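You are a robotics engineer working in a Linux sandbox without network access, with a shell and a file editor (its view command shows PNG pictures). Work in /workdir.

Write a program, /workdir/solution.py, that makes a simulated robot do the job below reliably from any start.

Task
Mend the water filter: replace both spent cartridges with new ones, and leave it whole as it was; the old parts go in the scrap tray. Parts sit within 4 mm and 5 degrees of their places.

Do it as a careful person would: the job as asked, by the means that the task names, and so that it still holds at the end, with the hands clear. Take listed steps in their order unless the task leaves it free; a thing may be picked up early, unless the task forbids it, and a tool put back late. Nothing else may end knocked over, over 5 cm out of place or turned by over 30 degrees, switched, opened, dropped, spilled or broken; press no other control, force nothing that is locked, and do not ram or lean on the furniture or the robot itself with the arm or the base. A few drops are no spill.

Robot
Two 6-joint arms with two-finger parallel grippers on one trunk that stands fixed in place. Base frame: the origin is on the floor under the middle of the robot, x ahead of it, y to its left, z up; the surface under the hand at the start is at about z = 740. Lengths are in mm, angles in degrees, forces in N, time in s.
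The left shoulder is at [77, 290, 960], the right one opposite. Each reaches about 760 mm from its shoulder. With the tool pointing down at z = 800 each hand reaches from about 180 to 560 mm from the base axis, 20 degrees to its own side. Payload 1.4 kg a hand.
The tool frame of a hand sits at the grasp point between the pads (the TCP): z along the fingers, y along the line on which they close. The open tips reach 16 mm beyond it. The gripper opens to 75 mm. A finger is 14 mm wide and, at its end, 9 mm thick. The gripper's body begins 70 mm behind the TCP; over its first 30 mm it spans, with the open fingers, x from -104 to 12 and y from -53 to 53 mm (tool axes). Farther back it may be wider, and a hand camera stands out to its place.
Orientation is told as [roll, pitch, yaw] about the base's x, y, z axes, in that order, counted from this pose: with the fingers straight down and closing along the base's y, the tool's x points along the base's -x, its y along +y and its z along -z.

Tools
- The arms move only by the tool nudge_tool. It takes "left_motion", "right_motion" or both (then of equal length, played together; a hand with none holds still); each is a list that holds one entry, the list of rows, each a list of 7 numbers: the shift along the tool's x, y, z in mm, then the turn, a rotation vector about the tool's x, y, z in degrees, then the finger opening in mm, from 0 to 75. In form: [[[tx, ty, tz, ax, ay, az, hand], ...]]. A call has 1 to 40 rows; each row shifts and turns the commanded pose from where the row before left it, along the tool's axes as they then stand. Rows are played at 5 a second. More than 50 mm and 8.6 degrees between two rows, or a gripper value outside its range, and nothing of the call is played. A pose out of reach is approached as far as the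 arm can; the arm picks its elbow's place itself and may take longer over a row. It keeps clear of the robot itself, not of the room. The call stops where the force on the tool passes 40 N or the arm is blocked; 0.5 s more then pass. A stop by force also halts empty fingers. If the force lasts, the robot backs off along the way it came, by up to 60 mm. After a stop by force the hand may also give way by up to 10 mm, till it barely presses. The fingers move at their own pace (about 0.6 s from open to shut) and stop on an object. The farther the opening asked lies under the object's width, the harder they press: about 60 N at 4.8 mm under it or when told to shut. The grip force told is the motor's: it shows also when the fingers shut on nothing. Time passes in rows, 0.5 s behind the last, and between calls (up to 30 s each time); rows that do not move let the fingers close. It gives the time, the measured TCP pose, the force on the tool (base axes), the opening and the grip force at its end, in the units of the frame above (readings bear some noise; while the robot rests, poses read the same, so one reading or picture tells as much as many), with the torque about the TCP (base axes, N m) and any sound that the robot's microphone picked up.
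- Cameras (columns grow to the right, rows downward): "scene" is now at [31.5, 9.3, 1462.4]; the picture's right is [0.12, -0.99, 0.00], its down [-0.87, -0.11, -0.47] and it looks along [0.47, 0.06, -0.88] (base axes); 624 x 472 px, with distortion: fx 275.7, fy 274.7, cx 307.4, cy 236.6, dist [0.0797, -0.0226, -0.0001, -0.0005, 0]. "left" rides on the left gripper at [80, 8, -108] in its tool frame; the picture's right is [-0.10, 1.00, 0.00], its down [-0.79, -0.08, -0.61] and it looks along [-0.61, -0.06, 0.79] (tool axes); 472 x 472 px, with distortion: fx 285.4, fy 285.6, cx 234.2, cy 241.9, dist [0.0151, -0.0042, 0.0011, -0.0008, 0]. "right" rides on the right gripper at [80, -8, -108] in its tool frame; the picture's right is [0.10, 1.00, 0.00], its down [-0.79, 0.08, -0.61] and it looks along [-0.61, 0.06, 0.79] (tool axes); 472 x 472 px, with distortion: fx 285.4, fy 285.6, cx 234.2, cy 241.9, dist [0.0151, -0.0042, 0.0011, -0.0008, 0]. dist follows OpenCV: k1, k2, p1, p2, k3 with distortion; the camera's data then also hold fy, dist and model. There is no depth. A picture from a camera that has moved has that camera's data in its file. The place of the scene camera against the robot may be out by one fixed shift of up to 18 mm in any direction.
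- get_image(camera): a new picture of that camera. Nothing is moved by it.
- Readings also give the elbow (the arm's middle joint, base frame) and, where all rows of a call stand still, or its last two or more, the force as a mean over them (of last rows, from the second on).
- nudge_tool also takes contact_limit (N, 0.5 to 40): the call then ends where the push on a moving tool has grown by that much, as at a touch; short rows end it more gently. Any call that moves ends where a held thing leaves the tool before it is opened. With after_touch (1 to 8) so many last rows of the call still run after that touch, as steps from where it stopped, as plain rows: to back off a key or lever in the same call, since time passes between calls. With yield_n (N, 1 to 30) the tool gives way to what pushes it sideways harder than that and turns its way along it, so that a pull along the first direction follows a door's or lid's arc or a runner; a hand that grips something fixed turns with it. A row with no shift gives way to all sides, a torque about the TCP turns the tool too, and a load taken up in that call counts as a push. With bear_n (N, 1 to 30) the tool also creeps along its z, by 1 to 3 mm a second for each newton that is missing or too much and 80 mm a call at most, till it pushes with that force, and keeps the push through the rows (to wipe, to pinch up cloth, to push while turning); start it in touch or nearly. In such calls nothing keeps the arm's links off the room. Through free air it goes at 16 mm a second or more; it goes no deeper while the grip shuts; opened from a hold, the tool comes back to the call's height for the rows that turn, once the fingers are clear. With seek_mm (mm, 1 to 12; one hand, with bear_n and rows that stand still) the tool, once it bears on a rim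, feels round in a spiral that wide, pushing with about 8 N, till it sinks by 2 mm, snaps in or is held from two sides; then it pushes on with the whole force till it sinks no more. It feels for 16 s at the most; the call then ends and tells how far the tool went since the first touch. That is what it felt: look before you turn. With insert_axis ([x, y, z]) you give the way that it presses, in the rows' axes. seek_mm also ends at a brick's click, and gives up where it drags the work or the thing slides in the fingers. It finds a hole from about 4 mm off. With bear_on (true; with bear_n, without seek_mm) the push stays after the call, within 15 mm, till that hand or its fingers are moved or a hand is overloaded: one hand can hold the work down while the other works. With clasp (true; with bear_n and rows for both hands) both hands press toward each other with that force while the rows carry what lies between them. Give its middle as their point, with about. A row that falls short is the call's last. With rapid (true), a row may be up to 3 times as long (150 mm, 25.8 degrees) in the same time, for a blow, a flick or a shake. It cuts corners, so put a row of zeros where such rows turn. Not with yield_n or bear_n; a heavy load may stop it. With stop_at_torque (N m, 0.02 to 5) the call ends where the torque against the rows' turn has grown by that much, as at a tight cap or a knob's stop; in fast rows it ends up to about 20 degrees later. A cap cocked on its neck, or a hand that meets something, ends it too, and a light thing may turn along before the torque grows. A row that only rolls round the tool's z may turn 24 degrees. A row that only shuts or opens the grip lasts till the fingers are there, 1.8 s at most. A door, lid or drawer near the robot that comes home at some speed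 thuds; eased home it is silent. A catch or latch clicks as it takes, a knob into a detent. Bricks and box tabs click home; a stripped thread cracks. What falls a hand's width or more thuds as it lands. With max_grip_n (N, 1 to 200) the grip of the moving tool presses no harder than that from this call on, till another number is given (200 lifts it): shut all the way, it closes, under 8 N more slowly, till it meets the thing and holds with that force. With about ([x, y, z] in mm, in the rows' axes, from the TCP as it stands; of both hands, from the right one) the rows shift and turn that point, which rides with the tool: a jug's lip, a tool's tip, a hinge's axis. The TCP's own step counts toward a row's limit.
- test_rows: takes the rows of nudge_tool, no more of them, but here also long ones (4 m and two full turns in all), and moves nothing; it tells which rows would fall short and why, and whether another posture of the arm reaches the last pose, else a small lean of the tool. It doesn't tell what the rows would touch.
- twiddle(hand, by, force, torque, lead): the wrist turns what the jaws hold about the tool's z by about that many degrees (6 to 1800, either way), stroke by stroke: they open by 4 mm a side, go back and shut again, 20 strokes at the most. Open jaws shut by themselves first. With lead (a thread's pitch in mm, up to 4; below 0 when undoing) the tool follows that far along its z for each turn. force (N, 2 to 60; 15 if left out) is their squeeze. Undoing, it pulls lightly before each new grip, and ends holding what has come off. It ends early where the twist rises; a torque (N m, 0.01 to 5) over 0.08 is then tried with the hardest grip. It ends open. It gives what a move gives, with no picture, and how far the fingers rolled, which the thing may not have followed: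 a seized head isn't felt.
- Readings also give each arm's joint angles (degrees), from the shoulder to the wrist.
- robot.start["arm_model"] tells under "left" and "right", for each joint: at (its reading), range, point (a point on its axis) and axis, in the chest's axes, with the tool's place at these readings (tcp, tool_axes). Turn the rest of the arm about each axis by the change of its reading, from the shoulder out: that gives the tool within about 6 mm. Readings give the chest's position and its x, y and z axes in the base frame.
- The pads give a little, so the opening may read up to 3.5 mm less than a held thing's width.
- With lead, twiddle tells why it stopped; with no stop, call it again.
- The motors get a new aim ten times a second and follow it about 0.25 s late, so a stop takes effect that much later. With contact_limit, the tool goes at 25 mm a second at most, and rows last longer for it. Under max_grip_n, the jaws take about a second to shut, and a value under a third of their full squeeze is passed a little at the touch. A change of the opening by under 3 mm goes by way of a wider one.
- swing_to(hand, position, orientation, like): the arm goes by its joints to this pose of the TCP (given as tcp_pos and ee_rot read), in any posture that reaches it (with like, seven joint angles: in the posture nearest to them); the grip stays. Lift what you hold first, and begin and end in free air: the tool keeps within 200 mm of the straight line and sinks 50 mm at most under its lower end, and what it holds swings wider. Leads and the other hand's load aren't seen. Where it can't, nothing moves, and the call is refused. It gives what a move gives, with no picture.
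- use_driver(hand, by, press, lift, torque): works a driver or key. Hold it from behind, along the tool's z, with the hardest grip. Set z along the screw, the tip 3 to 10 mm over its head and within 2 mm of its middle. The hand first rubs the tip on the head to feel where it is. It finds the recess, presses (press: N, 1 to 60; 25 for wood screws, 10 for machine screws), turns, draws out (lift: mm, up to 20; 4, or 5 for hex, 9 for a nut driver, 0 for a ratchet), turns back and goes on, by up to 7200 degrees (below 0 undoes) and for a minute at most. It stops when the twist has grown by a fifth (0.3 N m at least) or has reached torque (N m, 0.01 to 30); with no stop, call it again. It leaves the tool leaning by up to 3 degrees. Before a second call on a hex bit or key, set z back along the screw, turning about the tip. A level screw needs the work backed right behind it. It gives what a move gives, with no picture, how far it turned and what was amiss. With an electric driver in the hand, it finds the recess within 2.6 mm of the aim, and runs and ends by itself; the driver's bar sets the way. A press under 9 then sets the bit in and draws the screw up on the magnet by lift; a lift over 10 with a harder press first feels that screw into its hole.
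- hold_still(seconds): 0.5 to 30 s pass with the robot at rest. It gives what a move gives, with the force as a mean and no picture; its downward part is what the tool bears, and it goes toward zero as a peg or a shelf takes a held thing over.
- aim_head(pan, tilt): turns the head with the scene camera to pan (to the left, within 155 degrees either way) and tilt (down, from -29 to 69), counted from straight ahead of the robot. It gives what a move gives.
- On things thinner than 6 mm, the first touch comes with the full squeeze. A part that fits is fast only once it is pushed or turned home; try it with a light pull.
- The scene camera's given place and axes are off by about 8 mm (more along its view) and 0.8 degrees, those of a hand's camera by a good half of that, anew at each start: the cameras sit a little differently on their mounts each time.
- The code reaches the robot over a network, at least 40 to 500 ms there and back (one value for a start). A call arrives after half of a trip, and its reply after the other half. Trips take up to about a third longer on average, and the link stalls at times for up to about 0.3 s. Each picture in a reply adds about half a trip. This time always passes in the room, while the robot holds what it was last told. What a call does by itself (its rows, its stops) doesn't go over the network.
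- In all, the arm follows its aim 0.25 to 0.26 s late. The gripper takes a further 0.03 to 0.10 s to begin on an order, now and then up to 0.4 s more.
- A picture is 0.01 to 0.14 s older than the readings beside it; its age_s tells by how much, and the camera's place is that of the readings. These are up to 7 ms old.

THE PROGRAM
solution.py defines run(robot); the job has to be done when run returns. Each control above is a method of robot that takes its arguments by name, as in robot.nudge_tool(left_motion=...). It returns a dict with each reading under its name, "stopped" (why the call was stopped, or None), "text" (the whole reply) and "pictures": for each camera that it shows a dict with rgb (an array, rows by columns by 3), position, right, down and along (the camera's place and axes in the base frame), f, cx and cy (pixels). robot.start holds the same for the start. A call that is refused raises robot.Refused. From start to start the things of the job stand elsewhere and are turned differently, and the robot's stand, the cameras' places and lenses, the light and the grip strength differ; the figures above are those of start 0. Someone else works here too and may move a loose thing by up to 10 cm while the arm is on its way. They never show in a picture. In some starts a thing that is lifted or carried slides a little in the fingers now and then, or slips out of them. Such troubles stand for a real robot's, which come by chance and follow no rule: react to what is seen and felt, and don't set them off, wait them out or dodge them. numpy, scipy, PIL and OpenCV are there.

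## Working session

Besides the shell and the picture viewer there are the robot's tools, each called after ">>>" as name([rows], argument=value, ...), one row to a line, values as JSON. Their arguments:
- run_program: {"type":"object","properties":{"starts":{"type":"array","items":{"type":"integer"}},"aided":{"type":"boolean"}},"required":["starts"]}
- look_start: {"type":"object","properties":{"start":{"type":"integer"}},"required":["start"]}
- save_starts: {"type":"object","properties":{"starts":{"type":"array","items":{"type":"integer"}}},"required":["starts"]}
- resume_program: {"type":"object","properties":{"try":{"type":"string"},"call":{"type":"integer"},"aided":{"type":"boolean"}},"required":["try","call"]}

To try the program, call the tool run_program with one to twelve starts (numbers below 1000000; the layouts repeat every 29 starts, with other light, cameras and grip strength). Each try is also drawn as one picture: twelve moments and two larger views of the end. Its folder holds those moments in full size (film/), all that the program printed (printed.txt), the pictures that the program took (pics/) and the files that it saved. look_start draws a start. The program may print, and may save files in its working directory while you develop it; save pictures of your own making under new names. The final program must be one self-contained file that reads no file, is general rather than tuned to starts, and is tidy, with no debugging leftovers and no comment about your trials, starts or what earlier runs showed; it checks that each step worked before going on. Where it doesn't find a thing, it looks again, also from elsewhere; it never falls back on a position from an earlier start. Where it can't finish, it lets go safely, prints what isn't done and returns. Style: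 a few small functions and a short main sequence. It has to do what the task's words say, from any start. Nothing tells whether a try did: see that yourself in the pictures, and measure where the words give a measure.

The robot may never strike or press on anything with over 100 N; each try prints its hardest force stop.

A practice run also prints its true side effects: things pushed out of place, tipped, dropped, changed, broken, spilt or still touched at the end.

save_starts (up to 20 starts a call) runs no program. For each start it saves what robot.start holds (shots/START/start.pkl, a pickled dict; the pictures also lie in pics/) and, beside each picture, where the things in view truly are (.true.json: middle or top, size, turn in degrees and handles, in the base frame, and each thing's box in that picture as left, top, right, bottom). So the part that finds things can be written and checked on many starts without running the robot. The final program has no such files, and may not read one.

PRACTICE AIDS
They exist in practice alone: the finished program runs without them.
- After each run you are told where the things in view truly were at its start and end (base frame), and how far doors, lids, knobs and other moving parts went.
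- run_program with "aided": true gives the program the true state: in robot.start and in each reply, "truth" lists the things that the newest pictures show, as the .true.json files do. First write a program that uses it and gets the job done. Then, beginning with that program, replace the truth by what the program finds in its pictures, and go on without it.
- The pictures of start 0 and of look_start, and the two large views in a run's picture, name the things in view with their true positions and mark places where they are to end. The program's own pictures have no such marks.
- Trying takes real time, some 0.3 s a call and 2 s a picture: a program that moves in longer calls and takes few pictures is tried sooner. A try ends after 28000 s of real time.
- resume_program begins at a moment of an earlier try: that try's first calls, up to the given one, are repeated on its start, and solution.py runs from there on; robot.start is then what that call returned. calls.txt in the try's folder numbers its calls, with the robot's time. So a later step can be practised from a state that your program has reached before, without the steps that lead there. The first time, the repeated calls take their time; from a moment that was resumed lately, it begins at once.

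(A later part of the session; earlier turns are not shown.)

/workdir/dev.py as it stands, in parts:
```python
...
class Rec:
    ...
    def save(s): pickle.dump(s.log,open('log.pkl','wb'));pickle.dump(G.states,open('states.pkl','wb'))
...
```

```bash
cd /workdir; sed -n 1199,1747p solution.py
```

```text
class Job:
    """Finds things, picks them up and puts them down. One thing is handled at a time."""

    def __init__(self, robot):
        self.robot, self.map = robot, Map(robot.start)
        self.sight = Sight(robot, self.map)
        self.arms = {side: Arm(robot, self.map, side) for side in SIDES}
        self.troubles, self.grip, self.origin, self.eyes, self.missed = 0, None, None, [], np.inf

    def whim(self, *shape):
        """Costs by chance, so that a step is tried in another way after each trouble."""
        return CHANCE.random(shape) * 0.6 * self.troubles

    def room(self, side, without=None):
        """The room of an arm while the other one rests."""
        return Room(self.map, side, without, [REST[OTHER[side]]])

    def face(self, side, point, aside=0, others=None, distance=0):
        """Aim a hand's camera at a point, with the other arm at these poses or at rest; gives whether it could."""
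        heading = bearing(point - shoulder(side)) + aside
        views = list(itertools.product((0, 12, 25, 40, 55), (170, 220, 280, 340), (-40, -20, 0, 20, 40)))
        poses = [tool_at(point, heading + swing, tilt) @ shift(0.4 * (back - 170), 0, -back)
                 for tilt, back, swing in views]
        costs = np.abs(np.array(views) - (40 if others else 25, distance, 0)) @ (1 / 30, 1 / 100, 1 / 20)
        costs += 2 * self.whim(len(views))
        index = Room(self.map, side, None, others or [REST[OTHER[side]]]).best(costs, backed(poses, 0, -30), 75)[1]
        if index is not None:
            if not others:
                self.arms[OTHER[side]].rest()
            self.arms[side].travel(poses[index])
        return index is not None

    def nearest_free(self, point):
        """The hand to look at a point with: an empty one, if there is one."""
        return min(SIDES, key=lambda side: (bool(self.map.load(side)), norm(point - shoulder(side))))

    def outlooks(self, names):
        """Bring a camera to one viewpoint after the other, and name it."""
        known = [name for name in names if name in self.map.carrier]
        points = [apply(self.map.place(name), kind_of(name).looks[0][0].mean(0)) for name in known]
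        for point, distance in itertools.product(points, (0, FAR)):
            if self.face(self.nearest_free(point), point, distance=distance):
                yield self.nearest_free(point)
        for arm in self.arms.values():
            arm.rest()
        yield "scene"
        table = box((330, 530), (220, 20, -200, -430, -660), [TABLE + 40])
        points += sorted(table, key=lambda spot: norm(spot - points[0]) if points else -spot[1])
        aside, distance = ((0, FAR), (35, 0), (-35, FAR))[self.troubles % 3]
        for point in points:
            if self.face(self.nearest_free(point), point, aside, distance=distance):
                yield self.nearest_free(point)

    def find(self, *names):
        """Look around until the map is sure of these things."""
        def missing():
            return [name for name in names if name not in self.map.carrier or name in self.sight.doubted]

        outlooks = self.outlooks(missing())
        for stray in itertools.count(190, 30):
            if not missing():
                return
            camera = next(outlooks, None)
            if not camera:
                raise Trouble("not found: " + ", ".join(missing()))
            self.sight.look(camera, missing(), stray)

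    def watch(self, name):
        """Look with the cameras that are on the work; gives whether a thing was seen."""
        seen = {name} & {thing for camera in self.eyes for thing in self.sight.look(camera, [name])}
        self.sight.doubted -= seen
        return bool(seen)

    def home_in(self, arm, aim, stages, name):
        """Go through the poses aim(stage), looking after each one that a thing is where it was taken to be.

        One that was missed on the last approach, and then found in the same place, merely shows badly from there.
        """
        watched = "filter" if self.map.carrier.get(name) == "filter" else name
        obscure, self.missed = norm(self.map.place(watched)[:3, 3] - self.missed) < 8, np.inf
        for stage in stages:
            pose = aim(stage)
            arm.move(pose)
            arm.settle(pose, max(1.2, stage / 20))
            if not self.watch(watched) and watched and stage == stages[0]:
                self.sight.doubted.add(watched)
            if obscure:
                self.sight.doubted.discard(watched)
            if watched in self.sight.doubted:
                self.missed = self.map.place(watched)[:3, 3]
            miss = to_six(inv(pose) @ aim(stage))
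            if watched in self.sight.doubted or norm(miss[:3]) > 10 + stage / 8 or norm(miss[3:]) > 10:
                raise Trouble(f"{watched or arm.held()} is not where it was taken to be")

    def grasp(self, arm, name, grip, spin):
        """Close a hand on a thing."""
        def aim(back):
            return self.map.place(name) @ spin @ grip.pose @ shift(z=-back)

        arm.jaws(opening_for(grip.width, grip.play))
        arm.travel(aim(80))
        self.eyes = [arm.side]
        self.home_in(arm, aim, (80, 35), name)
        _, *raking, there = approach(self.map.place(name), spin, grip)
        if grip.aside:
            arm.sweep([arm.pose(), *raking], 4)
        arm.move(there, 10)
        arm.settle(there, 1.2)
        self.grip = grip
        arm.jaws(0)
        if abs(self.map.width[arm.side] - grip.width) > 4:
            arm.jaws(opening_for(grip.width, grip.play))
            self.sight.doubted.add(name)
            raise Trouble(f"the hand did not get hold of {name}")
        self.map.take(name, arm.side, grip.pose)

    def onward(self, side, name, goals):
        """What it costs a hand to bring a thing to its goals, for each grip."""
        room = self.room(side, name)
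        return np.array([grip.cost + delivery(room, grip.pose, grip.width, goals)[0] for grip in grips(name)[0]])

    def over_filter(self, name):
        return norm((self.map.place(name) - self.map.place("filter"))[:2, 3]) < 70

    def holds(self, side, name, place, rise, onward):
        """Each (cost, grip, spin) with which a hand may take a thing at a place, lift it and get it to its goals."""
        (holds, spins), room = grips(name), self.room(side, name)
        lying = name != "hood" and lean(place) > 75
        for plain, rest in zip(holds, onward[side]):
            options = []
            for grip in [plain] + (rakes(plain) if lying else []):
                paths = approach(place, spins, grip)
                paths = np.hstack([paths, shift(z=rise) @ paths[:, -1:]])
                costs = grip.cost - plain.cost + self.whim(len(spins))
                options.append((*room.best(costs, paths[:, ::-1], opening_for(grip.width, grip.play)), grip))
            cost, index, grip = min(options, key=lambda option: option[0])
            if cost < np.inf and rest > grip.passing:
                takers = second_grips(name, inv(grip.pose), onward[OTHER[side]])
                rest = min([rest] + [grip.passing + taker[0] for taker in takers])
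            cost += rest + self.whim()
            if cost < np.inf:
                yield cost, grip, spins[index]

    def pick(self, name, goals):
        """Take a thing with the hand and grip that suit both where it is and where it is to go."""
        self.find(name)
        place, rise = self.map.place(name), HOOD_RISE if name == "hood" and self.over_filter(name) else RISE
        onward = {side: self.onward(side, name, goals) for side in SIDES}
        options = [(*hold, side) for side in SIDES for hold in self.holds(side, name, place, rise, onward)]
        if not options:
            if lean(place) > 60:
                self.shove(name, onward)
            self.sight.doubted.add(name)
            raise Trouble(f"no hand can take {name}")
        _, grip, spin, side = min(options, key=lambda option: option[0])
        self.arms[OTHER[side]].rest()
        self.grasp(self.arms[side], name, grip, spin)
        self.origin = Goal(MAKESHIFT, None, self.map.place(name), rise)
        self.lift(self.arms[side], rise)

    def prospect(self, side, name, places, onward):
        """The cost of sliding a thing through these places: it is to end on the table, where it can be taken."""
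        others = self.map.bulk(set(self.map.carrier) - {name})
        gaps = np.array([gap([apply(place, solid) for solid in kind_of(name).bulk], others) for place in places])
        middle = apply(places[-1], middle_of(name))
        if gaps.min() < min(gaps[0], 0) - 12 or self.sight.bareness(middle, 55 if name == "hood" else 35) < 0.75:
            return np.inf
        taking = min([35] + [hold[0] for hold in self.holds(side, name, places[-1], RISE, onward)])
        remote = abs(norm((middle - shoulder(side))[:2]) - 400) / 20
        return taking + remote + np.clip(15 - gaps, 0, None).mean() / 2 + self.whim()

    def slides(self, side, name, onward):
        """Each way to slide a lying thing: (cost, its last place, the force down, the tool's path)."""
        place = self.map.place(name)
        if name == "hood":
            ways, ahead = [*shoves(place), *drags(place)], apply(place, middle_of(name)) - shoulder(side)
            swings = -45, 0, 45
        else:
            ways, ahead, swings = draws(place), place[:3, 2], [*range(-40, 41, 20), *range(140, 221, 20)]
        for places, pushes, force in ways:
            cost = self.prospect(side, name, places, onward)
            for swing, tilt in itertools.product(swings, (8, 22, 33)):
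                path = [tool_at(point, bearing(ahead) + swing, tilt) @ turn(z=-angle) @ shift(x=6)
                        for point, angle in pushes]
                yield cost, places[-1], force, [shift(z=RISE) @ path[0], *path, shift(z=RISE) @ path[-1]]

    def shove(self, name, onward):
        """Slide a thing that no hand can take as it lies to where one can, or at least out into the open."""
        middle = apply(self.map.place(name), middle_of(name))
        arm, opening = self.arms[self.nearest_free(middle)], 2 if name == "hood" else 24
        if self.face(arm.side, middle):
            self.sight.look(arm.side, [name])
        costs, ends, forces, paths = map(np.array, zip(*self.slides(arm.side, name, onward)))
        index = self.room(arm.side, name).best(costs, paths, opening)[1]
        if index is not None:
            above, *path, _ = paths[index]
            arm.jaws(opening)
            arm.travel(above)
            self.sight.doubted.add(name)
            arm.move(path[0], 8)
            arm.slide(path, forces[index])
            arm.move(shift(z=above[2, 3] - arm.pose()[2, 3]) @ arm.pose())
            self.map.set(name, np.full(6, 6), ends[index])
            arm.jaws(75)

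    def lift(self, arm, rise):
        """Lift what a hand has just taken straight up; a cartridge in its socket needs a pull."""
        start = arm.pose()
        self.touch()
        for height in (25, rise):
            arm.move(shift(z=height) @ start, 8)
        if arm.pose()[2, 3] - start[2, 3] < rise - 20:
            raise Trouble(f"{arm.held()} does not come up")

    def meeting(self, giver, taker, name, goals):
        """The best pose for a giving hand, with the grip and spin for the taking one."""
        held = self.map.pose(name)
        pairs = second_grips(name, held, self.onward(taker, name, goals))
        poses = offers(giver)
        takes = np.array([held @ spin @ grip.pose for _, grip, spin in pairs]).reshape(-1, 4, 4)
        paths = backed(poses[:, None] @ takes, 0, 40, 80)
        room, own = self.room(giver), backed(poses, 0, 80)
        costs = np.array([pair[0] for pair in pairs]) + self.whim(*paths.shape[:2])
        ranks = room.strain(own).max(1) + (costs + self.room(taker).strain(paths).max(2)).min(1, initial=np.inf)
        best = np.inf, None
        for k in np.argsort(ranks)[:80]:
            if ranks[k] < best[0] - 0.5:
                first = room.best(0, own[k:k + 1], 75, self.arms[giver].load())[0]
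                beside = Room(self.map, taker, name, [poses[k]])
                cost, index = beside.best(costs[k] + first, paths[k], opening_for(THICKNESS))
                best = (cost, (poses[k], *pairs[index][1:])) if cost < best[0] else best
        if best[0] == np.inf:
            raise Trouble(f"{name} cannot be passed to the other hand")
        return best[1]

    def hand_over(self, name, goals):
        """Pass a cartridge to the other hand, in the air over the table."""
        giver = self.arms[self.map.carrier[name]]
        taker = self.arms[OTHER[giver.side]]
        pose, grip, spin = self.meeting(giver.side, taker.side, name, goals)
        taker.rest()
        giver.travel(pose)
        self.sight.look(giver.side)
        self.grasp(taker, name, grip, spin)
        giver.jaws(opening_for(THICKNESS))
        giver.move(giver.pose() @ shift(z=-80))

    def deliverer(self, name, goals):
        """Get a thing into a hand that reaches one of its goals; gives the arm and that goal."""
        if not goals:
            raise Trouble(f"there is no place for {name}")
        if self.map.carrier.get(name) not in SIDES:
            self.pick(name, goals)
        for passes_left in (2, 1, 0):
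            arm = self.arms[self.map.carrier[name]]
            self.sight.look(arm.side)
            index = delivery(self.room(arm.side), inv(self.map.pose(name)), self.grip.width, goals)[1]
            if index is not None:
                return arm, goals[index]
            if not passes_left or name == "hood":
                raise Trouble(f"{name} cannot be brought to its place")
            self.hand_over(name, goals)

    def bring(self, name, goals, stages):
        """Bring a thing down over its best goal, through these heights; gives the arm and its aim by height.

        Over the filter or the tray, the other hand's camera watches from the side.
        """
        arm, goal = self.deliverer(name, goals)

        def aim(height):
            return shift(z=height) @ self.map.place(goal.support) @ goal.pose @ inv(self.map.pose(name))

        self.arms[OTHER[arm.side]].rest()
        arm.travel(aim(goal.rise))
        self.eyes, point = [arm.side], apply(shift(z=-20) @ aim(0) @ self.map.pose(name), foot_of(name) + (0, 0, 70))
        if goal.support and self.face(OTHER[arm.side], point, 0, [aim(goal.rise), aim(0), aim(0) @ shift(z=-70)]):
            self.eyes.append(OTHER[arm.side])
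        self.home_in(arm, aim, (goal.rise, *stages), goal.support)
        return arm, aim

    def touch(self):
        """Allow for the filter or the tray being nudged by a thing in a hand."""
        held = self.map.bulk(self.map.load("left") + self.map.load("right"))
        for name in ("filter", "tray"):
            if held and gap(self.map.bulk([name]), held) < 15:
                self.map.loosen(name, NUDGED)

    def release(self, arm):
        """Open a hand, draw it back and look at what it let go of."""
        name = arm.held()
        self.touch()
        self.map.let_go(name)
        arm.jaws(opening_for(self.grip.width) - 6)
        arm.move(arm.pose() @ shift(z=-70))
        if not self.watch(name):
            self.sight.doubted.add(name)
        self.find(name)

    def set_down(self, name, goals):
        """Put a thing down at one of its goals, and let go once it bears there."""
        arm, aim = self.bring(name, goals, [15])
        if abs(arm.press(aim, -3, [3])) > 7:
            self.sight.bare[norm((GRID - self.map.place(name)[:3, 3])[:, :2], axis=1) < 40] = False
            raise Trouble(f"{name} does not come to rest where it should")
        self.release(arm)

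    def lose(self, name):
        """Take it that a thing which has slipped out of a hand is somewhere under it."""
        fall = np.vstack(self.map.bulk([name]))[:, 2].min() - TABLE - HOOD_SEAT[2, 3] * self.over_filter(name)
        self.map.set(name, np.full(6, 6), shift(z=-fall) @ self.map.place(name))
        self.sight.doubted.add(name)

    def recover(self):
        """After a trouble: note what has slipped away and get the hands clear."""
        self.touch()
        for arm in self.arms.values():
            arm.anchor()
            if arm.opening == 0:
                arm.jaws(0)
            if arm.held() and abs(self.map.width[arm.side] - self.grip.width) > 4:
                self.lose(arm.held())
            if not arm.held() and arm.opening == 0:
                arm.jaws(opening_for(self.grip.width))
            arm.back_off()


# ----------------------------------------------------------------- the job

SEARCH = [(0, 0), (-3, 0), (3, 0), (0, -3), (0, 3), (-6, 0), (6, 0)]
HOOD_HOME = Goal(0, "filter", HOOD_SEAT, HOOD_RISE)
TRIES = 9
REGRIP = (2, 4)


def survey(job):
    """Find everything, and let each hand learn its errors by looking at the filter."""
    checked = {side: job.sight.check_camera(side) for side in SIDES}
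    for arm in job.arms.values():
        arm.rest()
    job.sight.look("scene", ["tray", "filter", "leaflet", "holder"] + FRESH)
    job.find("filter")
    for side, aside in itertools.product(SIDES, (-25, 25)):
        if job.face(side, apply(job.map.place("filter"), (0, 0, 60)), aside):
            checked[side] = checked[side] or job.sight.check_camera(side)
            job.sight.look(side, ["filter", "leaflet", "holder", "tray"] + FRESH)
    if not job.sight.tuned.issuperset(SIDES):
        raise Trouble("a hand's camera does not find the filter")
    job.arms["right"].rest()
    job.sight.look("right", ["tray"])
    job.find("tray", "leaflet", *FRESH)


def free_spots(job, name):
    """Goals on the bare table, well away from everything else."""
    others = job.map.bulk(set(job.map.carrier) - {name})
    radius, stance = (75, np.eye(4)) if name == "hood" else (25, STANDING)
    edge, spots = max(job.map.place(other)[1, 3] for other in ("filter", "holder") if other in job.map.carrier), []
    for point in GRID[np.all(GRID[:, :2] % 40 == 0, axis=1) & (GRID[:, 1] < edge)]:
        if job.sight.bareness(point, radius + 20) > 0.95:
            room = gap([lathe((radius, 0), (radius, 140), count=12) + point], others)
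            spots += [(100 / room + norm(point - job.map.place("filter")[:3, 3]) / 400, *point)] if room > 20 else []
    return [Goal(cost, None, shift(*point) @ spin @ stance, RISE)
            for cost, *point in sorted(spots)[:25] for spin in SPINS[::2]]


def hood_spots(job):
    """Free spots for the hood; those are best from which a hand can easily put it back."""
    onward = {side: job.onward(side, "hood", [HOOD_HOME]) for side in SIDES}
    rooms, holds = [job.room(side) for side in SIDES], np.array([grip.pose for grip in hood_grips()])

    def way_back(goal):
        paths = backed(goal.pose @ holds, 0, 90)
        return min((room.strain(paths).max(1) + onward[room.side]).min() for room in rooms)

    return [goal._replace(cost=goal.cost + np.clip(way_back(goal), 3, 15)) for goal in free_spots(job, "hood")]


def tray_spots(job, name):
    """Goals in the tray: a cartridge leans on its low edge so that it lies down in a free lane, or it stands."""
    others = [apply(inv(job.map.place("tray")), solid) for solid in job.map.bulk(set(job.map.carrier) - {name})]

    def room(pose):
        return gap([apply(pose, solid) for solid in kind_of(name).bulk], others)

    goals = []
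    for angle, back, lane in ((90, 35, 38), (-90, 35, 38), (0, 27, 50), (180, 27, 50)):
        for side, slant in itertools.product((-1, 0, 1), (50, 62, 75)):
            foot = turn(z=angle) @ shift(-back, side * lane, 4.5)
            pose, lying = (foot @ turn(y=tip) @ shift(-21.6, 0, 84) for tip in (slant, 90))
            squeeze = max(0, 2 - room(pose), -room(lying))
            cost = (75 - slant) / 40 + 2 * (side == 0) + 0.5 * (back < 30) + squeeze / 3
            goals += [Goal(cost, "tray", pose @ spin, RISE) for spin in SPINS[::12] if squeeze < 9]
    spots = [shift(x, y, 4.5) @ STANDING for x in (-37, 0, 37) for y in (-52, 0, 52)]
    return goals + [Goal(5 + max(0, 3 - room(spot)) / 2, "tray", spot @ spin, RISE)
                    for spot in spots if room(spot) > -11 for spin in SPINS[::2]]


def offset(job, name, seat):
    """How far a part is from a seat on the filter: aside and up in mm, and in degrees."""
    miss = inv(job.map.place("filter") @ seat) @ job.map.place(name)
    spun = abs((bearing(miss[:3, 0]) + 90) % 180 - 90) if name == "hood" else 0
    return norm(miss[:2, 3]), abs(miss[2, 3]), max(lean(miss), spun)


def mount(job, name, seats):
    """Note that a part now sits on the filter, if the pictures bear that out."""
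    seat = min(seats, key=lambda seat: offset(job, name, seat))
    if np.greater(offset(job, name, seat), (5, 4.5, 3)).any():
        raise Trouble(f"{name} does not sit right")
    job.map.set(name, np.zeros(6), job.map.place("filter") @ seat, "filter")


def put_back(job, name):
    """Set a held thing down on a free spot, or else where it was taken from."""
    job.set_down(name, free_spots(job, name) + [job.origin])


def park_hood(job):
    job.set_down("hood", hood_spots(job))
    if lean(job.map.place("hood")) > 8:
        raise Trouble("the hood does not stand upright")


def take_off_hood(job):
    job.find("hood")
    room = gap(job.map.bulk(["hood"]), job.map.bulk(set(job.map.carrier) - {"hood"}))
    if job.map.carrier["hood"] or room < 60:
        park_hood(job)


def scrap(job, name):
    def in_tray():
        x, y, z = apply(inv(job.map.place("tray")) @ job.map.place(name), middle_of(name))
        return not job.map.carrier[name] and abs(x) < 55 and abs(y) < 70 and z < 65

    job.find("tray", name)
    if not in_tray():
        job.set_down(name, tray_spots(job, name))
    if not in_tray():
        raise Trouble(f"{name} is not in the tray")


def press_home(job, arm, aim):
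    """Press a cartridge in; gives whether it clicked. One that sinks in with no click needs a new grip."""
    if arm.press(aim, 8, (5, 9, 13, 17, 21, 25)) < 7 and "snap" not in arm.heard:
        job.release(arm)
        raise Trouble("the cartridge did not click")
    return "snap" in arm.heard


def lower_home(job, arm, aim):
    """Lower the hood over the plinth; gives whether it went all the way down."""
    return arm.press(aim, -5, [4]) < 5


def seat(job, name, seats, goals, stages, lower):
    """Bring a part onto the filter; where it lands beside its seat, try a little aside."""
    arm, aim = job.bring(name, goals, stages)
    for along, across in SEARCH:
        aside = shift(*apply(turn(z=bearing(arm.pose()[:3, 2])), (along, across, 0)))
        arm.move(aside @ aim(stages[-1]))
        arm.settle(aside @ aim(stages[-1]), 0.8, apply(job.map.pose(name), foot_of(name)))
        if lower(job, arm, lambda height: aside @ aim(height)):
            job.release(arm)
            return mount(job, name, seats)
        job.touch()
        arm.move(aside @ aim(stages[-1] + 8))
        job.watch("filter")
    raise Trouble(f"{name} does not go into its place")


def next_fresh(job):
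    """The new cartridge to fit next: one that is on its way, else one that stands."""
    left = [name for name in FRESH if job.map.carrier[name] != "filter"]
    job.find("filter", *left)
    begun = [name for name in left if job.map.carrier[name] or job.over_filter(name)]
    return min(begun or left, key=lambda name: lean(job.map.place(name)) > 20)


def install(job):
    name = next_fresh(job)
    if job.troubles in REGRIP and job.map.carrier[name] in SIDES:
        put_back(job, name)
    empty = [socket for socket in SOCKETS if all(offset(job, part, socket)[0] > 10 for part in job.map.load("filter"))]
    goals = [Goal(rank, "filter", socket @ spin, RISE) for rank, socket in enumerate(empty) for spin in SPINS]
    seat(job, name, empty, goals, [35, 22], press_home)


def put_on_hood(job):
    """Put the hood back the way round that it was; the other way is a last resort.

    It is first stood on the table if it has fallen over, or after repeated troubles.
    """
    job.find("filter", "hood")
    if job.troubles in REGRIP or lean(job.map.place("hood")) > 25:
        park_hood(job)
    goals = [HOOD_HOME]
    if job.troubles > min(REGRIP):
        goals.append(Goal(MAKESHIFT, "filter", HOOD_SEAT @ turn(z=180), HOOD_RISE))
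    seat(job, "hood", [HOOD_SEAT], goals, [100, 50, 20], lower_home)


def persist(job, step, *names):
    """Do a step, and again after a trouble; gives the last trouble if it never worked."""
    for count in range(TRIES):
        job.troubles = count
        try:
            if count:
                job.recover()
            return step(job, *names)
        except (Trouble, job.robot.Refused, ValueError, cv2.error) as trouble:
            reason = str(trouble)
    return reason


def let_go(job):
    """Set down whatever is still in a hand, and take the hands clear."""
    job.recover()
    for arm in job.arms.values():
        if arm.held():
            put_back(job, arm.held())
    for arm in job.arms.values():
        arm.rest()


def check_tray(job):
    for name in SPENT:
        scrap(job, name)


def run(robot):
    steps = [("find the parts", survey),
             ("take off the hood", take_off_hood),
             ("scrap the first spent cartridge", scrap, SPENT[0]),
             ("scrap the second spent cartridge", scrap, SPENT[1]),
             ("fit the first new cartridge", install),
             ("fit the second new cartridge", install),
             ("put the hood back", put_on_hood),
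             ("check the tray", check_tray)]
    job = Job(robot)
    for done, (_, *step) in enumerate(steps):
        trouble = persist(job, *step)
        if trouble:
            print(f"Gave up: {trouble}. Not done: " + ", ".join(words for words, *_ in steps[done:]) + ".")
            break
    trouble = persist(job, let_go)
    if trouble:
        print(f"The hands are not clear: {trouble}.")
```

```bash
cd /workdir; cat > retry_view.py <<'E'
import sys, glob, os, re
from PIL import Image, ImageDraw
def load(run):
    calls=[l.split() for l in open(f"runs/{run}/calls.txt") if re.match(r"\d+ ",l)]
    gets=[int(c[0]) for c in calls if c[3]=="get_image"]
    pics=sorted([p for p in glob.glob(f"runs/{run}/pics/*.png") if not os.path.basename(p).startswith("000_")], key=lambda p:int(os.path.basename(p).split("_")[0]))
    holds=[int(c[0]) for c in calls if c[3]=="hold_still"]
    return calls,gets,pics,holds
for run in ["058_start311","058_start320","058_start323","059_start301","059_start306"]:
    calls,gets,pics,holds=load(run)
    print(run,len(calls),len(gets),len(pics),holds)
    firsts=[h for i,h in enumerate(holds) if i%2==0][:-1]
    for h in firsts:
        before=[i for i,g in enumerate(gets) if g<h][-4:]
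        after=[i for i,g in enumerate(gets) if g>h][:4]
        W=400
        im=Image.new("RGB",(W*4,W*2))
        d=ImageDraw.Draw(im)
        for r,idx in enumerate((before,after)):
            for c,i in enumerate(idx):
                p=Image.open(pics[i]).convert("RGB"); p.thumbnail((W,W))
                im.paste(p,(c*W,r*W)); d.rectangle((c*W,r*W,c*W+250,r*W+14),fill="black"); d.text((c*W+2,r*W+1),f"{run} call {gets[i]} {os.path.basename(pics[i])}",fill="yellow")
        im.save(f"v/retry_{run}_{h}.png")
        print("  ",h," ".join(f"{c[0]}:{c[3][:4]}@{c[1]}" for c in calls[h-14:h+10]))
E
python3 retry_view.py; ls v/retry_*
```

```text
058_start311 342 80 80 [198, 202, 221, 225, 339, 341]
   198 185:nudg@439.9 186:nudg@441.9 187:nudg@445.4 188:nudg@447.1 189:get_@447.6 190:nudg@450.4 191:nudg@452.1 192:nudg@453.9 193:get_@454.4 194:nudg@457.4 195:nudg@459.3 196:nudg@461.7 197:nudg@464.5 198:hold@466.0 199:swin@467.1 200:nudg@468.8 201:nudg@471.0 202:hold@472.5 203:swin@473.6 204:nudg@476.2 205:get_@476.7 206:nudg@483.3 207:nudg@485.3 208:nudg@487.0
   221 208:nudg@487.0 209:get_@487.4 210:nudg@490.3 211:nudg@492.1 212:nudg@493.8 213:get_@494.2 214:nudg@497.3 215:nudg@499.0 216:nudg@500.8 217:nudg@502.5 218:nudg@504.3 219:nudg@506.2 220:nudg@509.2 221:hold@510.6 222:swin@511.7 223:nudg@513.5 224:nudg@515.6 225:hold@517.1 226:swin@518.2 227:nudg@521.3 228:get_@521.7 229:nudg@526.9 230:nudg@529.5 231:nudg@531.2
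058_start320 351 80 80 [242, 244, 346, 348]
   242 229:get_@485.6 230:get_@486.6 231:nudg@488.7 232:nudg@490.2 233:nudg@491.6 234:nudg@493.1 235:nudg@495.1 236:nudg@496.6 237:nudg@498.0 238:nudg@499.4 239:nudg@501.1 240:nudg@502.5 241:nudg@504.0 242:hold@505.1 243:swin@505.9 244:hold@507.1 245:swin@507.9 246:nudg@517.1 247:nudg@518.5 248:nudg@522.9 249:nudg@524.4 250:get_@524.5 251:nudg@526.9 252:nudg@528.3
058_start323 262 68 68 [86, 88, 257, 259]
   86 73:get_@176.9 74:nudg@180.0 75:nudg@181.7 76:nudg@183.3 77:nudg@185.3 78:nudg@187.6 79:get_@187.8 80:get_@190.1 81:nudg@201.7 82:nudg@203.6 83:nudg@206.7 84:nudg@208.2 85:get_@208.6 86:hold@211.3 87:swin@212.3 88:hold@213.7 89:swin@214.7 90:nudg@222.9 91:nudg@225.0 92:nudg@226.6 93:get_@226.9 94:nudg@230.5 95:nudg@232.1 96:get_@232.5
059_start301 292 74 74 [174, 179, 187, 189, 289, 291]
   174 161:nudg@340.8 162:get_@340.9 163:nudg@343.2 164:nudg@344.6 165:get_@344.6 166:nudg@347.2 167:nudg@348.5 168:nudg@349.9 169:nudg@351.3 170:nudg@352.6 171:nudg@354.2 172:nudg@356.2 173:nudg@358.8 174:hold@359.9 175:swin@360.6 176:nudg@362.0 177:nudg@363.8 178:nudg@365.4 179:hold@366.4 180:swin@367.2 181:nudg@370.1 182:get_@370.2 183:nudg@375.7 184:nudg@378.8
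   187 174:hold@359.9 175:swin@360.6 176:nudg@362.0 177:nudg@363.8 178:nudg@365.4 179:hold@366.4 180:swin@367.2 181:nudg@370.1 182:get_@370.2 183:nudg@375.7 184:nudg@378.8 185:nudg@380.2 186:get_@380.2 187:hold@383.7 188:swin@384.5 189:hold@385.6 190:swin@386.4 191:nudg@390.8 192:nudg@393.4 193:nudg@394.8 194:get_@394.8 195:nudg@397.3 196:get_@397.3 197:nudg@400.0
059_start306 279 68 68 [114, 116, 274, 276]
   114 101:nudg@236.5 102:nudg@237.9 103:nudg@239.4 104:nudg@240.8 105:nudg@242.3 106:nudg@243.8 107:nudg@245.2 108:nudg@246.8 109:nudg@248.9 110:nudg@250.8 111:get_@250.9 112:nudg@259.1 113:nudg@264.8 114:hold@265.9 115:swin@266.8 116:hold@267.9 117:swin@268.8 118:nudg@270.2 119:get_@270.6 120:nudg@277.3 121:nudg@278.7 122:nudg@284.0 123:nudg@285.5 124:nudg@286.9
v/retry_058_start311_198.png
v/retry_058_start311_221.png
v/retry_058_start320_242.png
v/retry_058_start323_86.png
v/retry_059_start301_174.png
v/retry_059_start301_187.png
v/retry_059_start306_114.png
```

View /workdir/v/retry_058_start311_198.png

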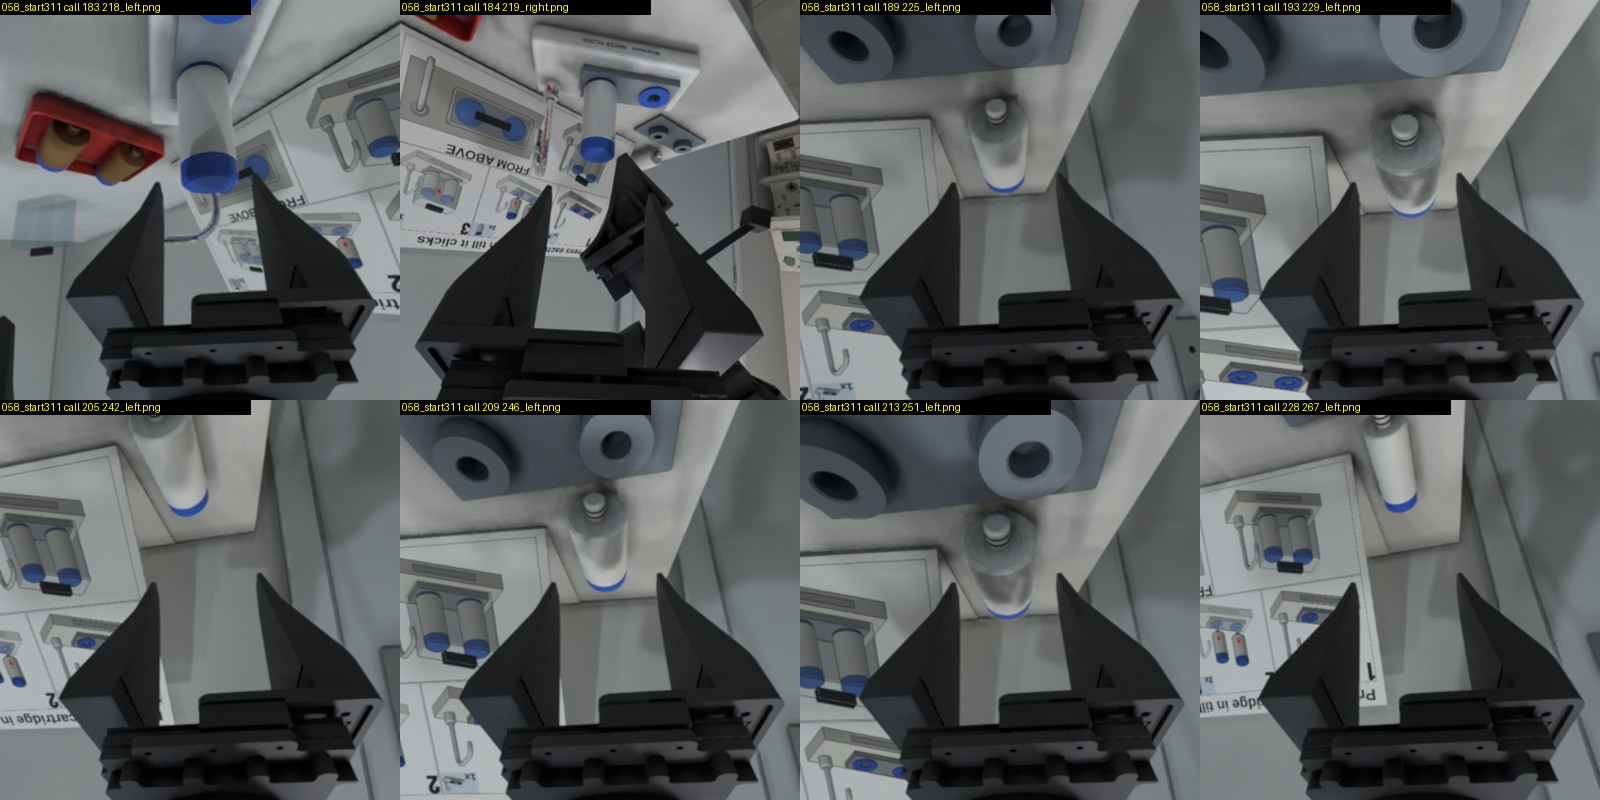

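View /workdir/v/retry_058_start311_221.png

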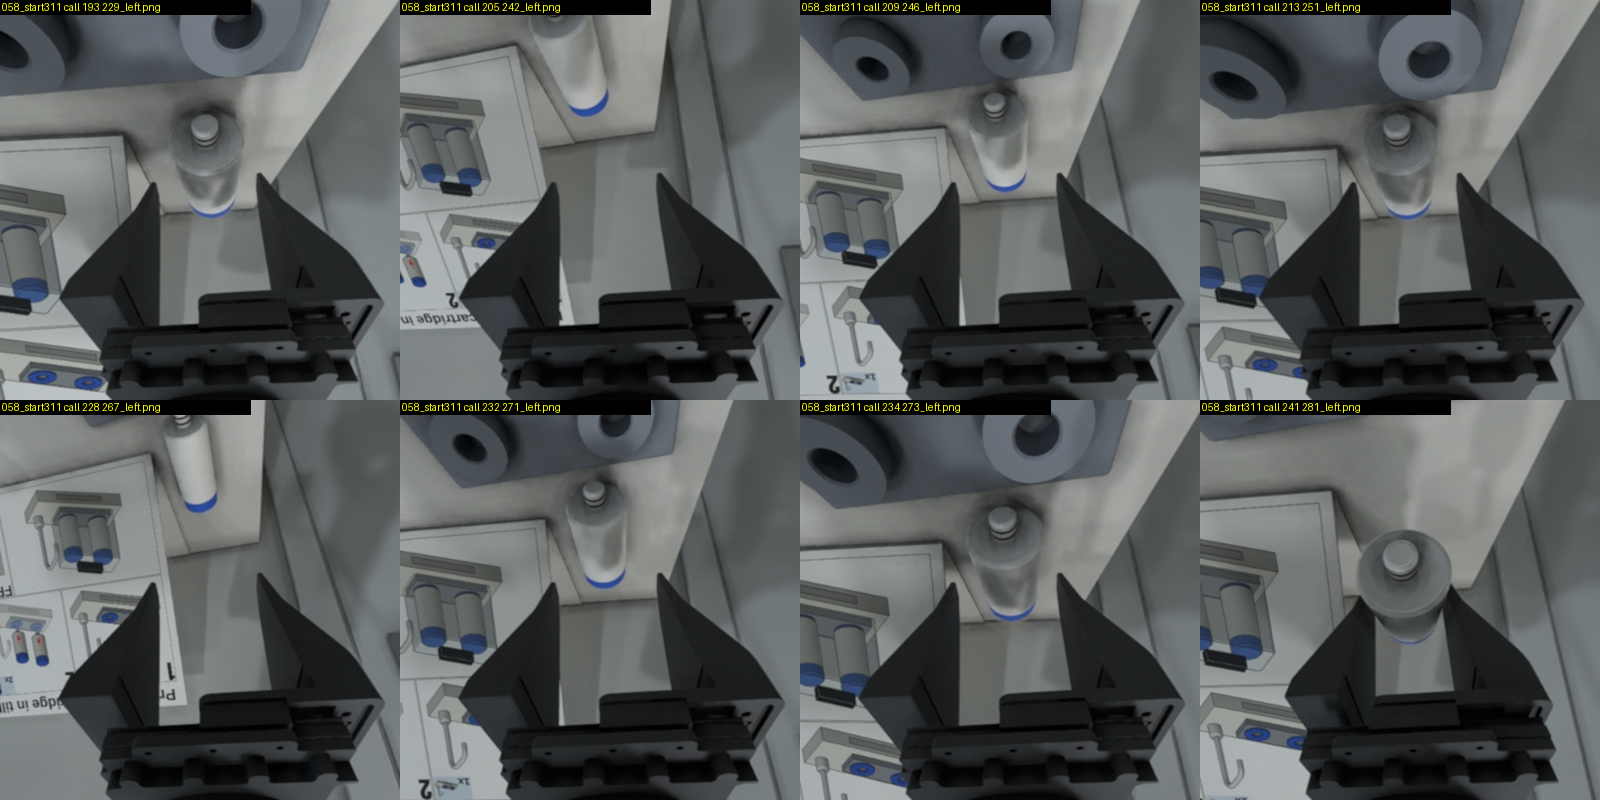

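View /workdir/v/retry_058_start320_242.png

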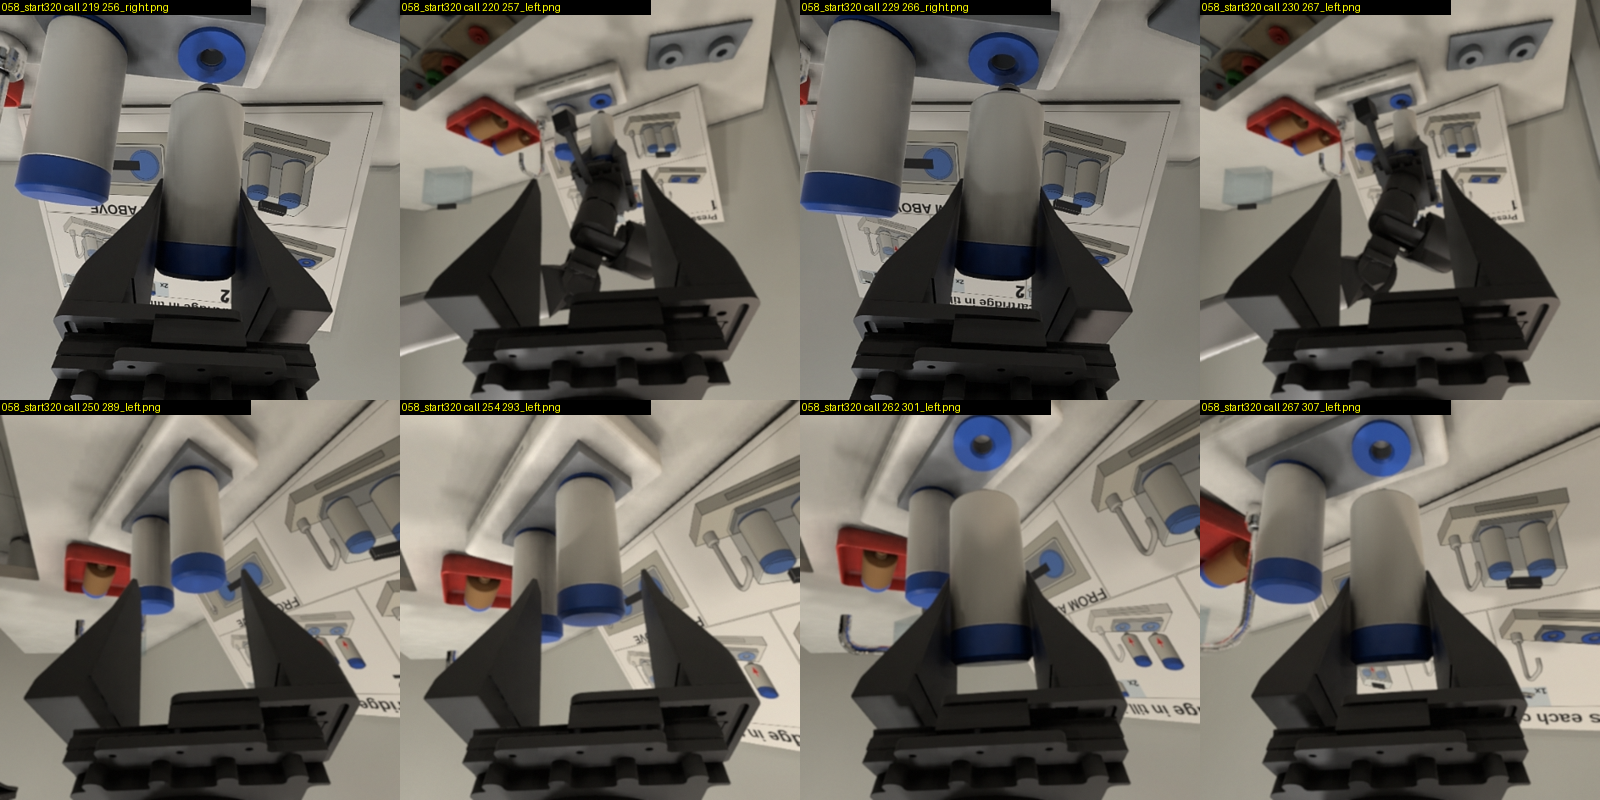

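View /workdir/v/retry_058_start323_86.png

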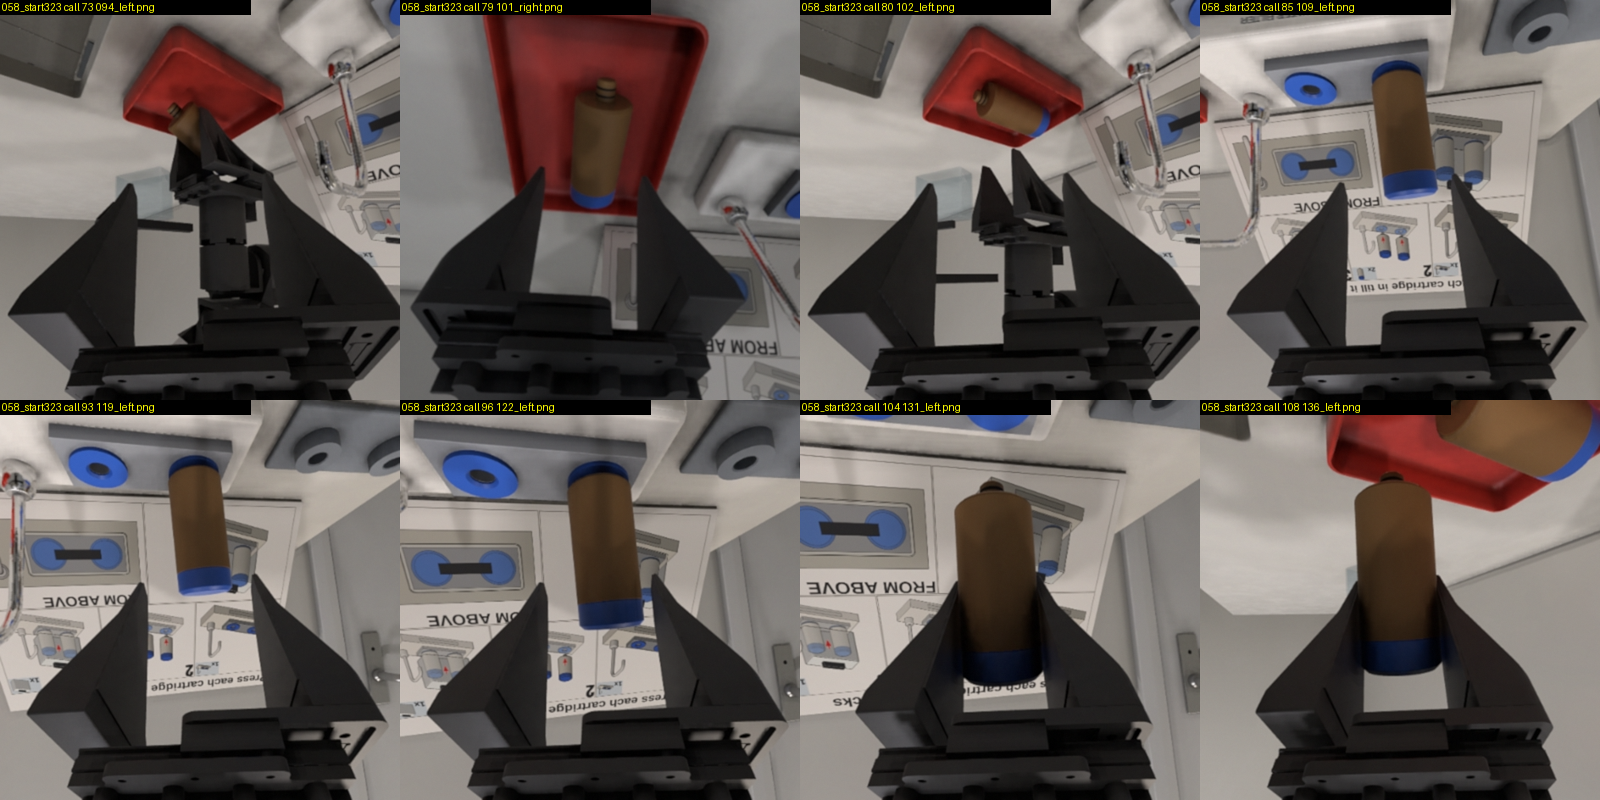

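View /workdir/v/retry_059_start301_174.png

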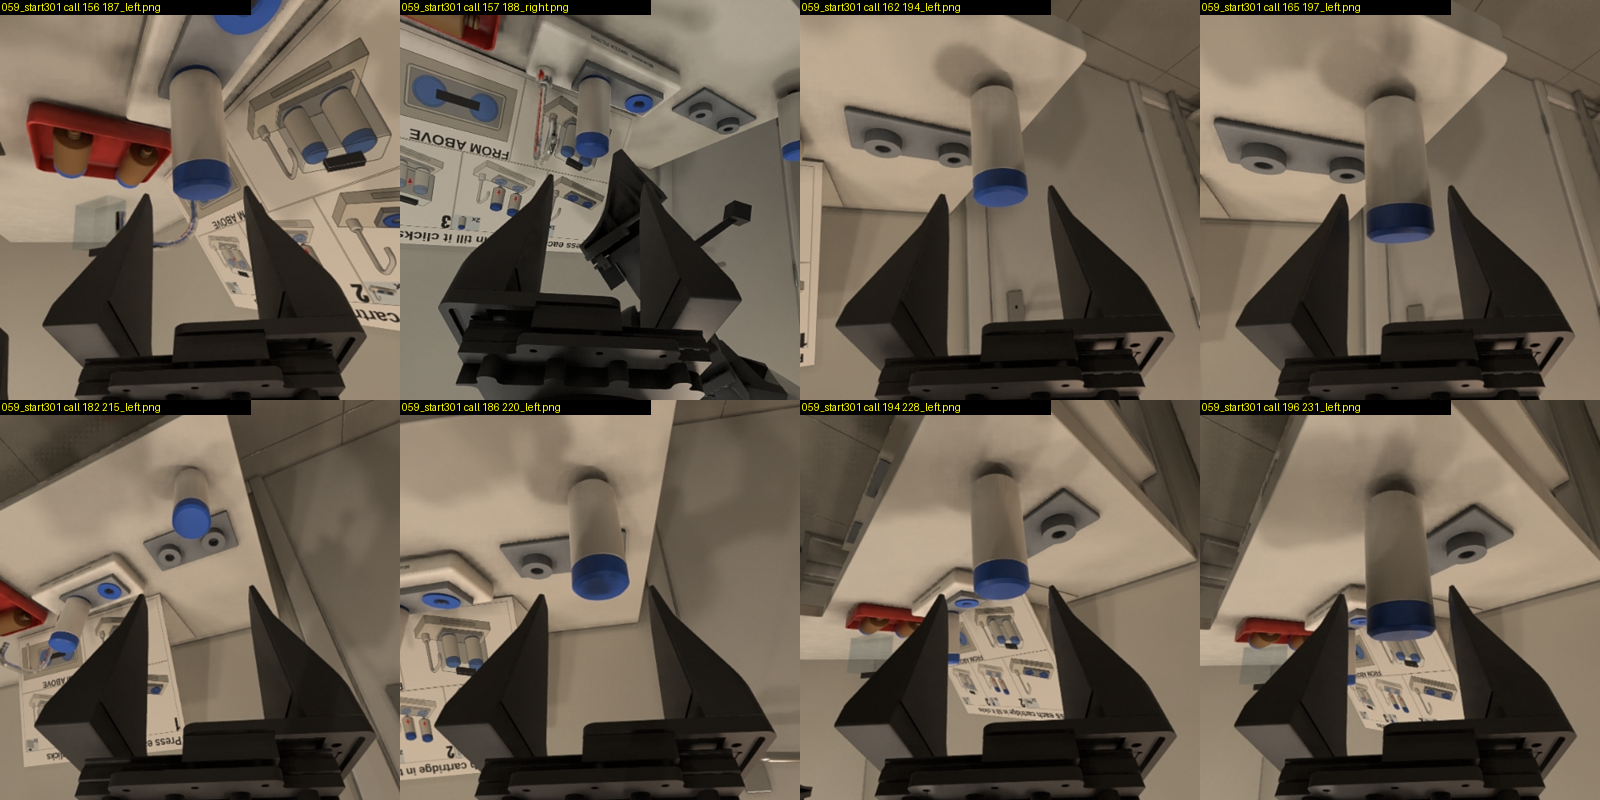

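View /workdir/v/retry_059_start306_114.png

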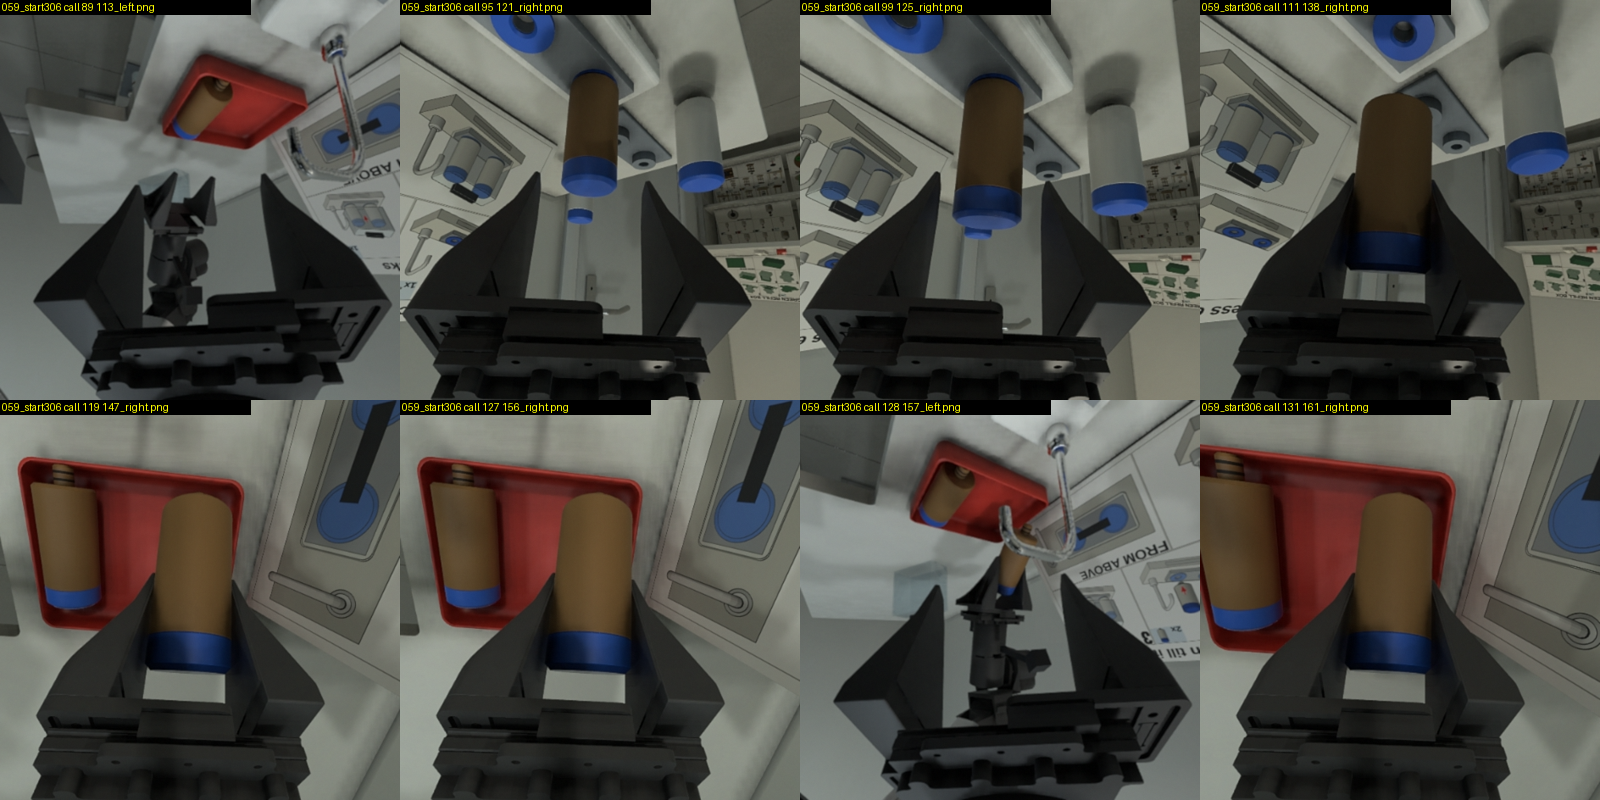

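```bash
cd /workdir; python3 - <<'E'
from PIL import Image
a=Image.open("runs/058_start311/pics/000_scene.png").convert("RGB")
b=Image.open("runs/058_start311/pics/006_scene.png").convert("RGB")
c=Image.open("runs/058_start311/pics/009_left.png").convert("RGB")
im=Image.new("RGB",(624*2+472,472)); im.paste(a,(0,0)); im.paste(b,(624,0)); im.paste(c,(1248,0)); im.save("v/s311.png")
E
cmp solution.py runs/058_start311/solution.py && cmp solution.py runs/060_start318/solution.py && echo identical
```

```text
identical
```

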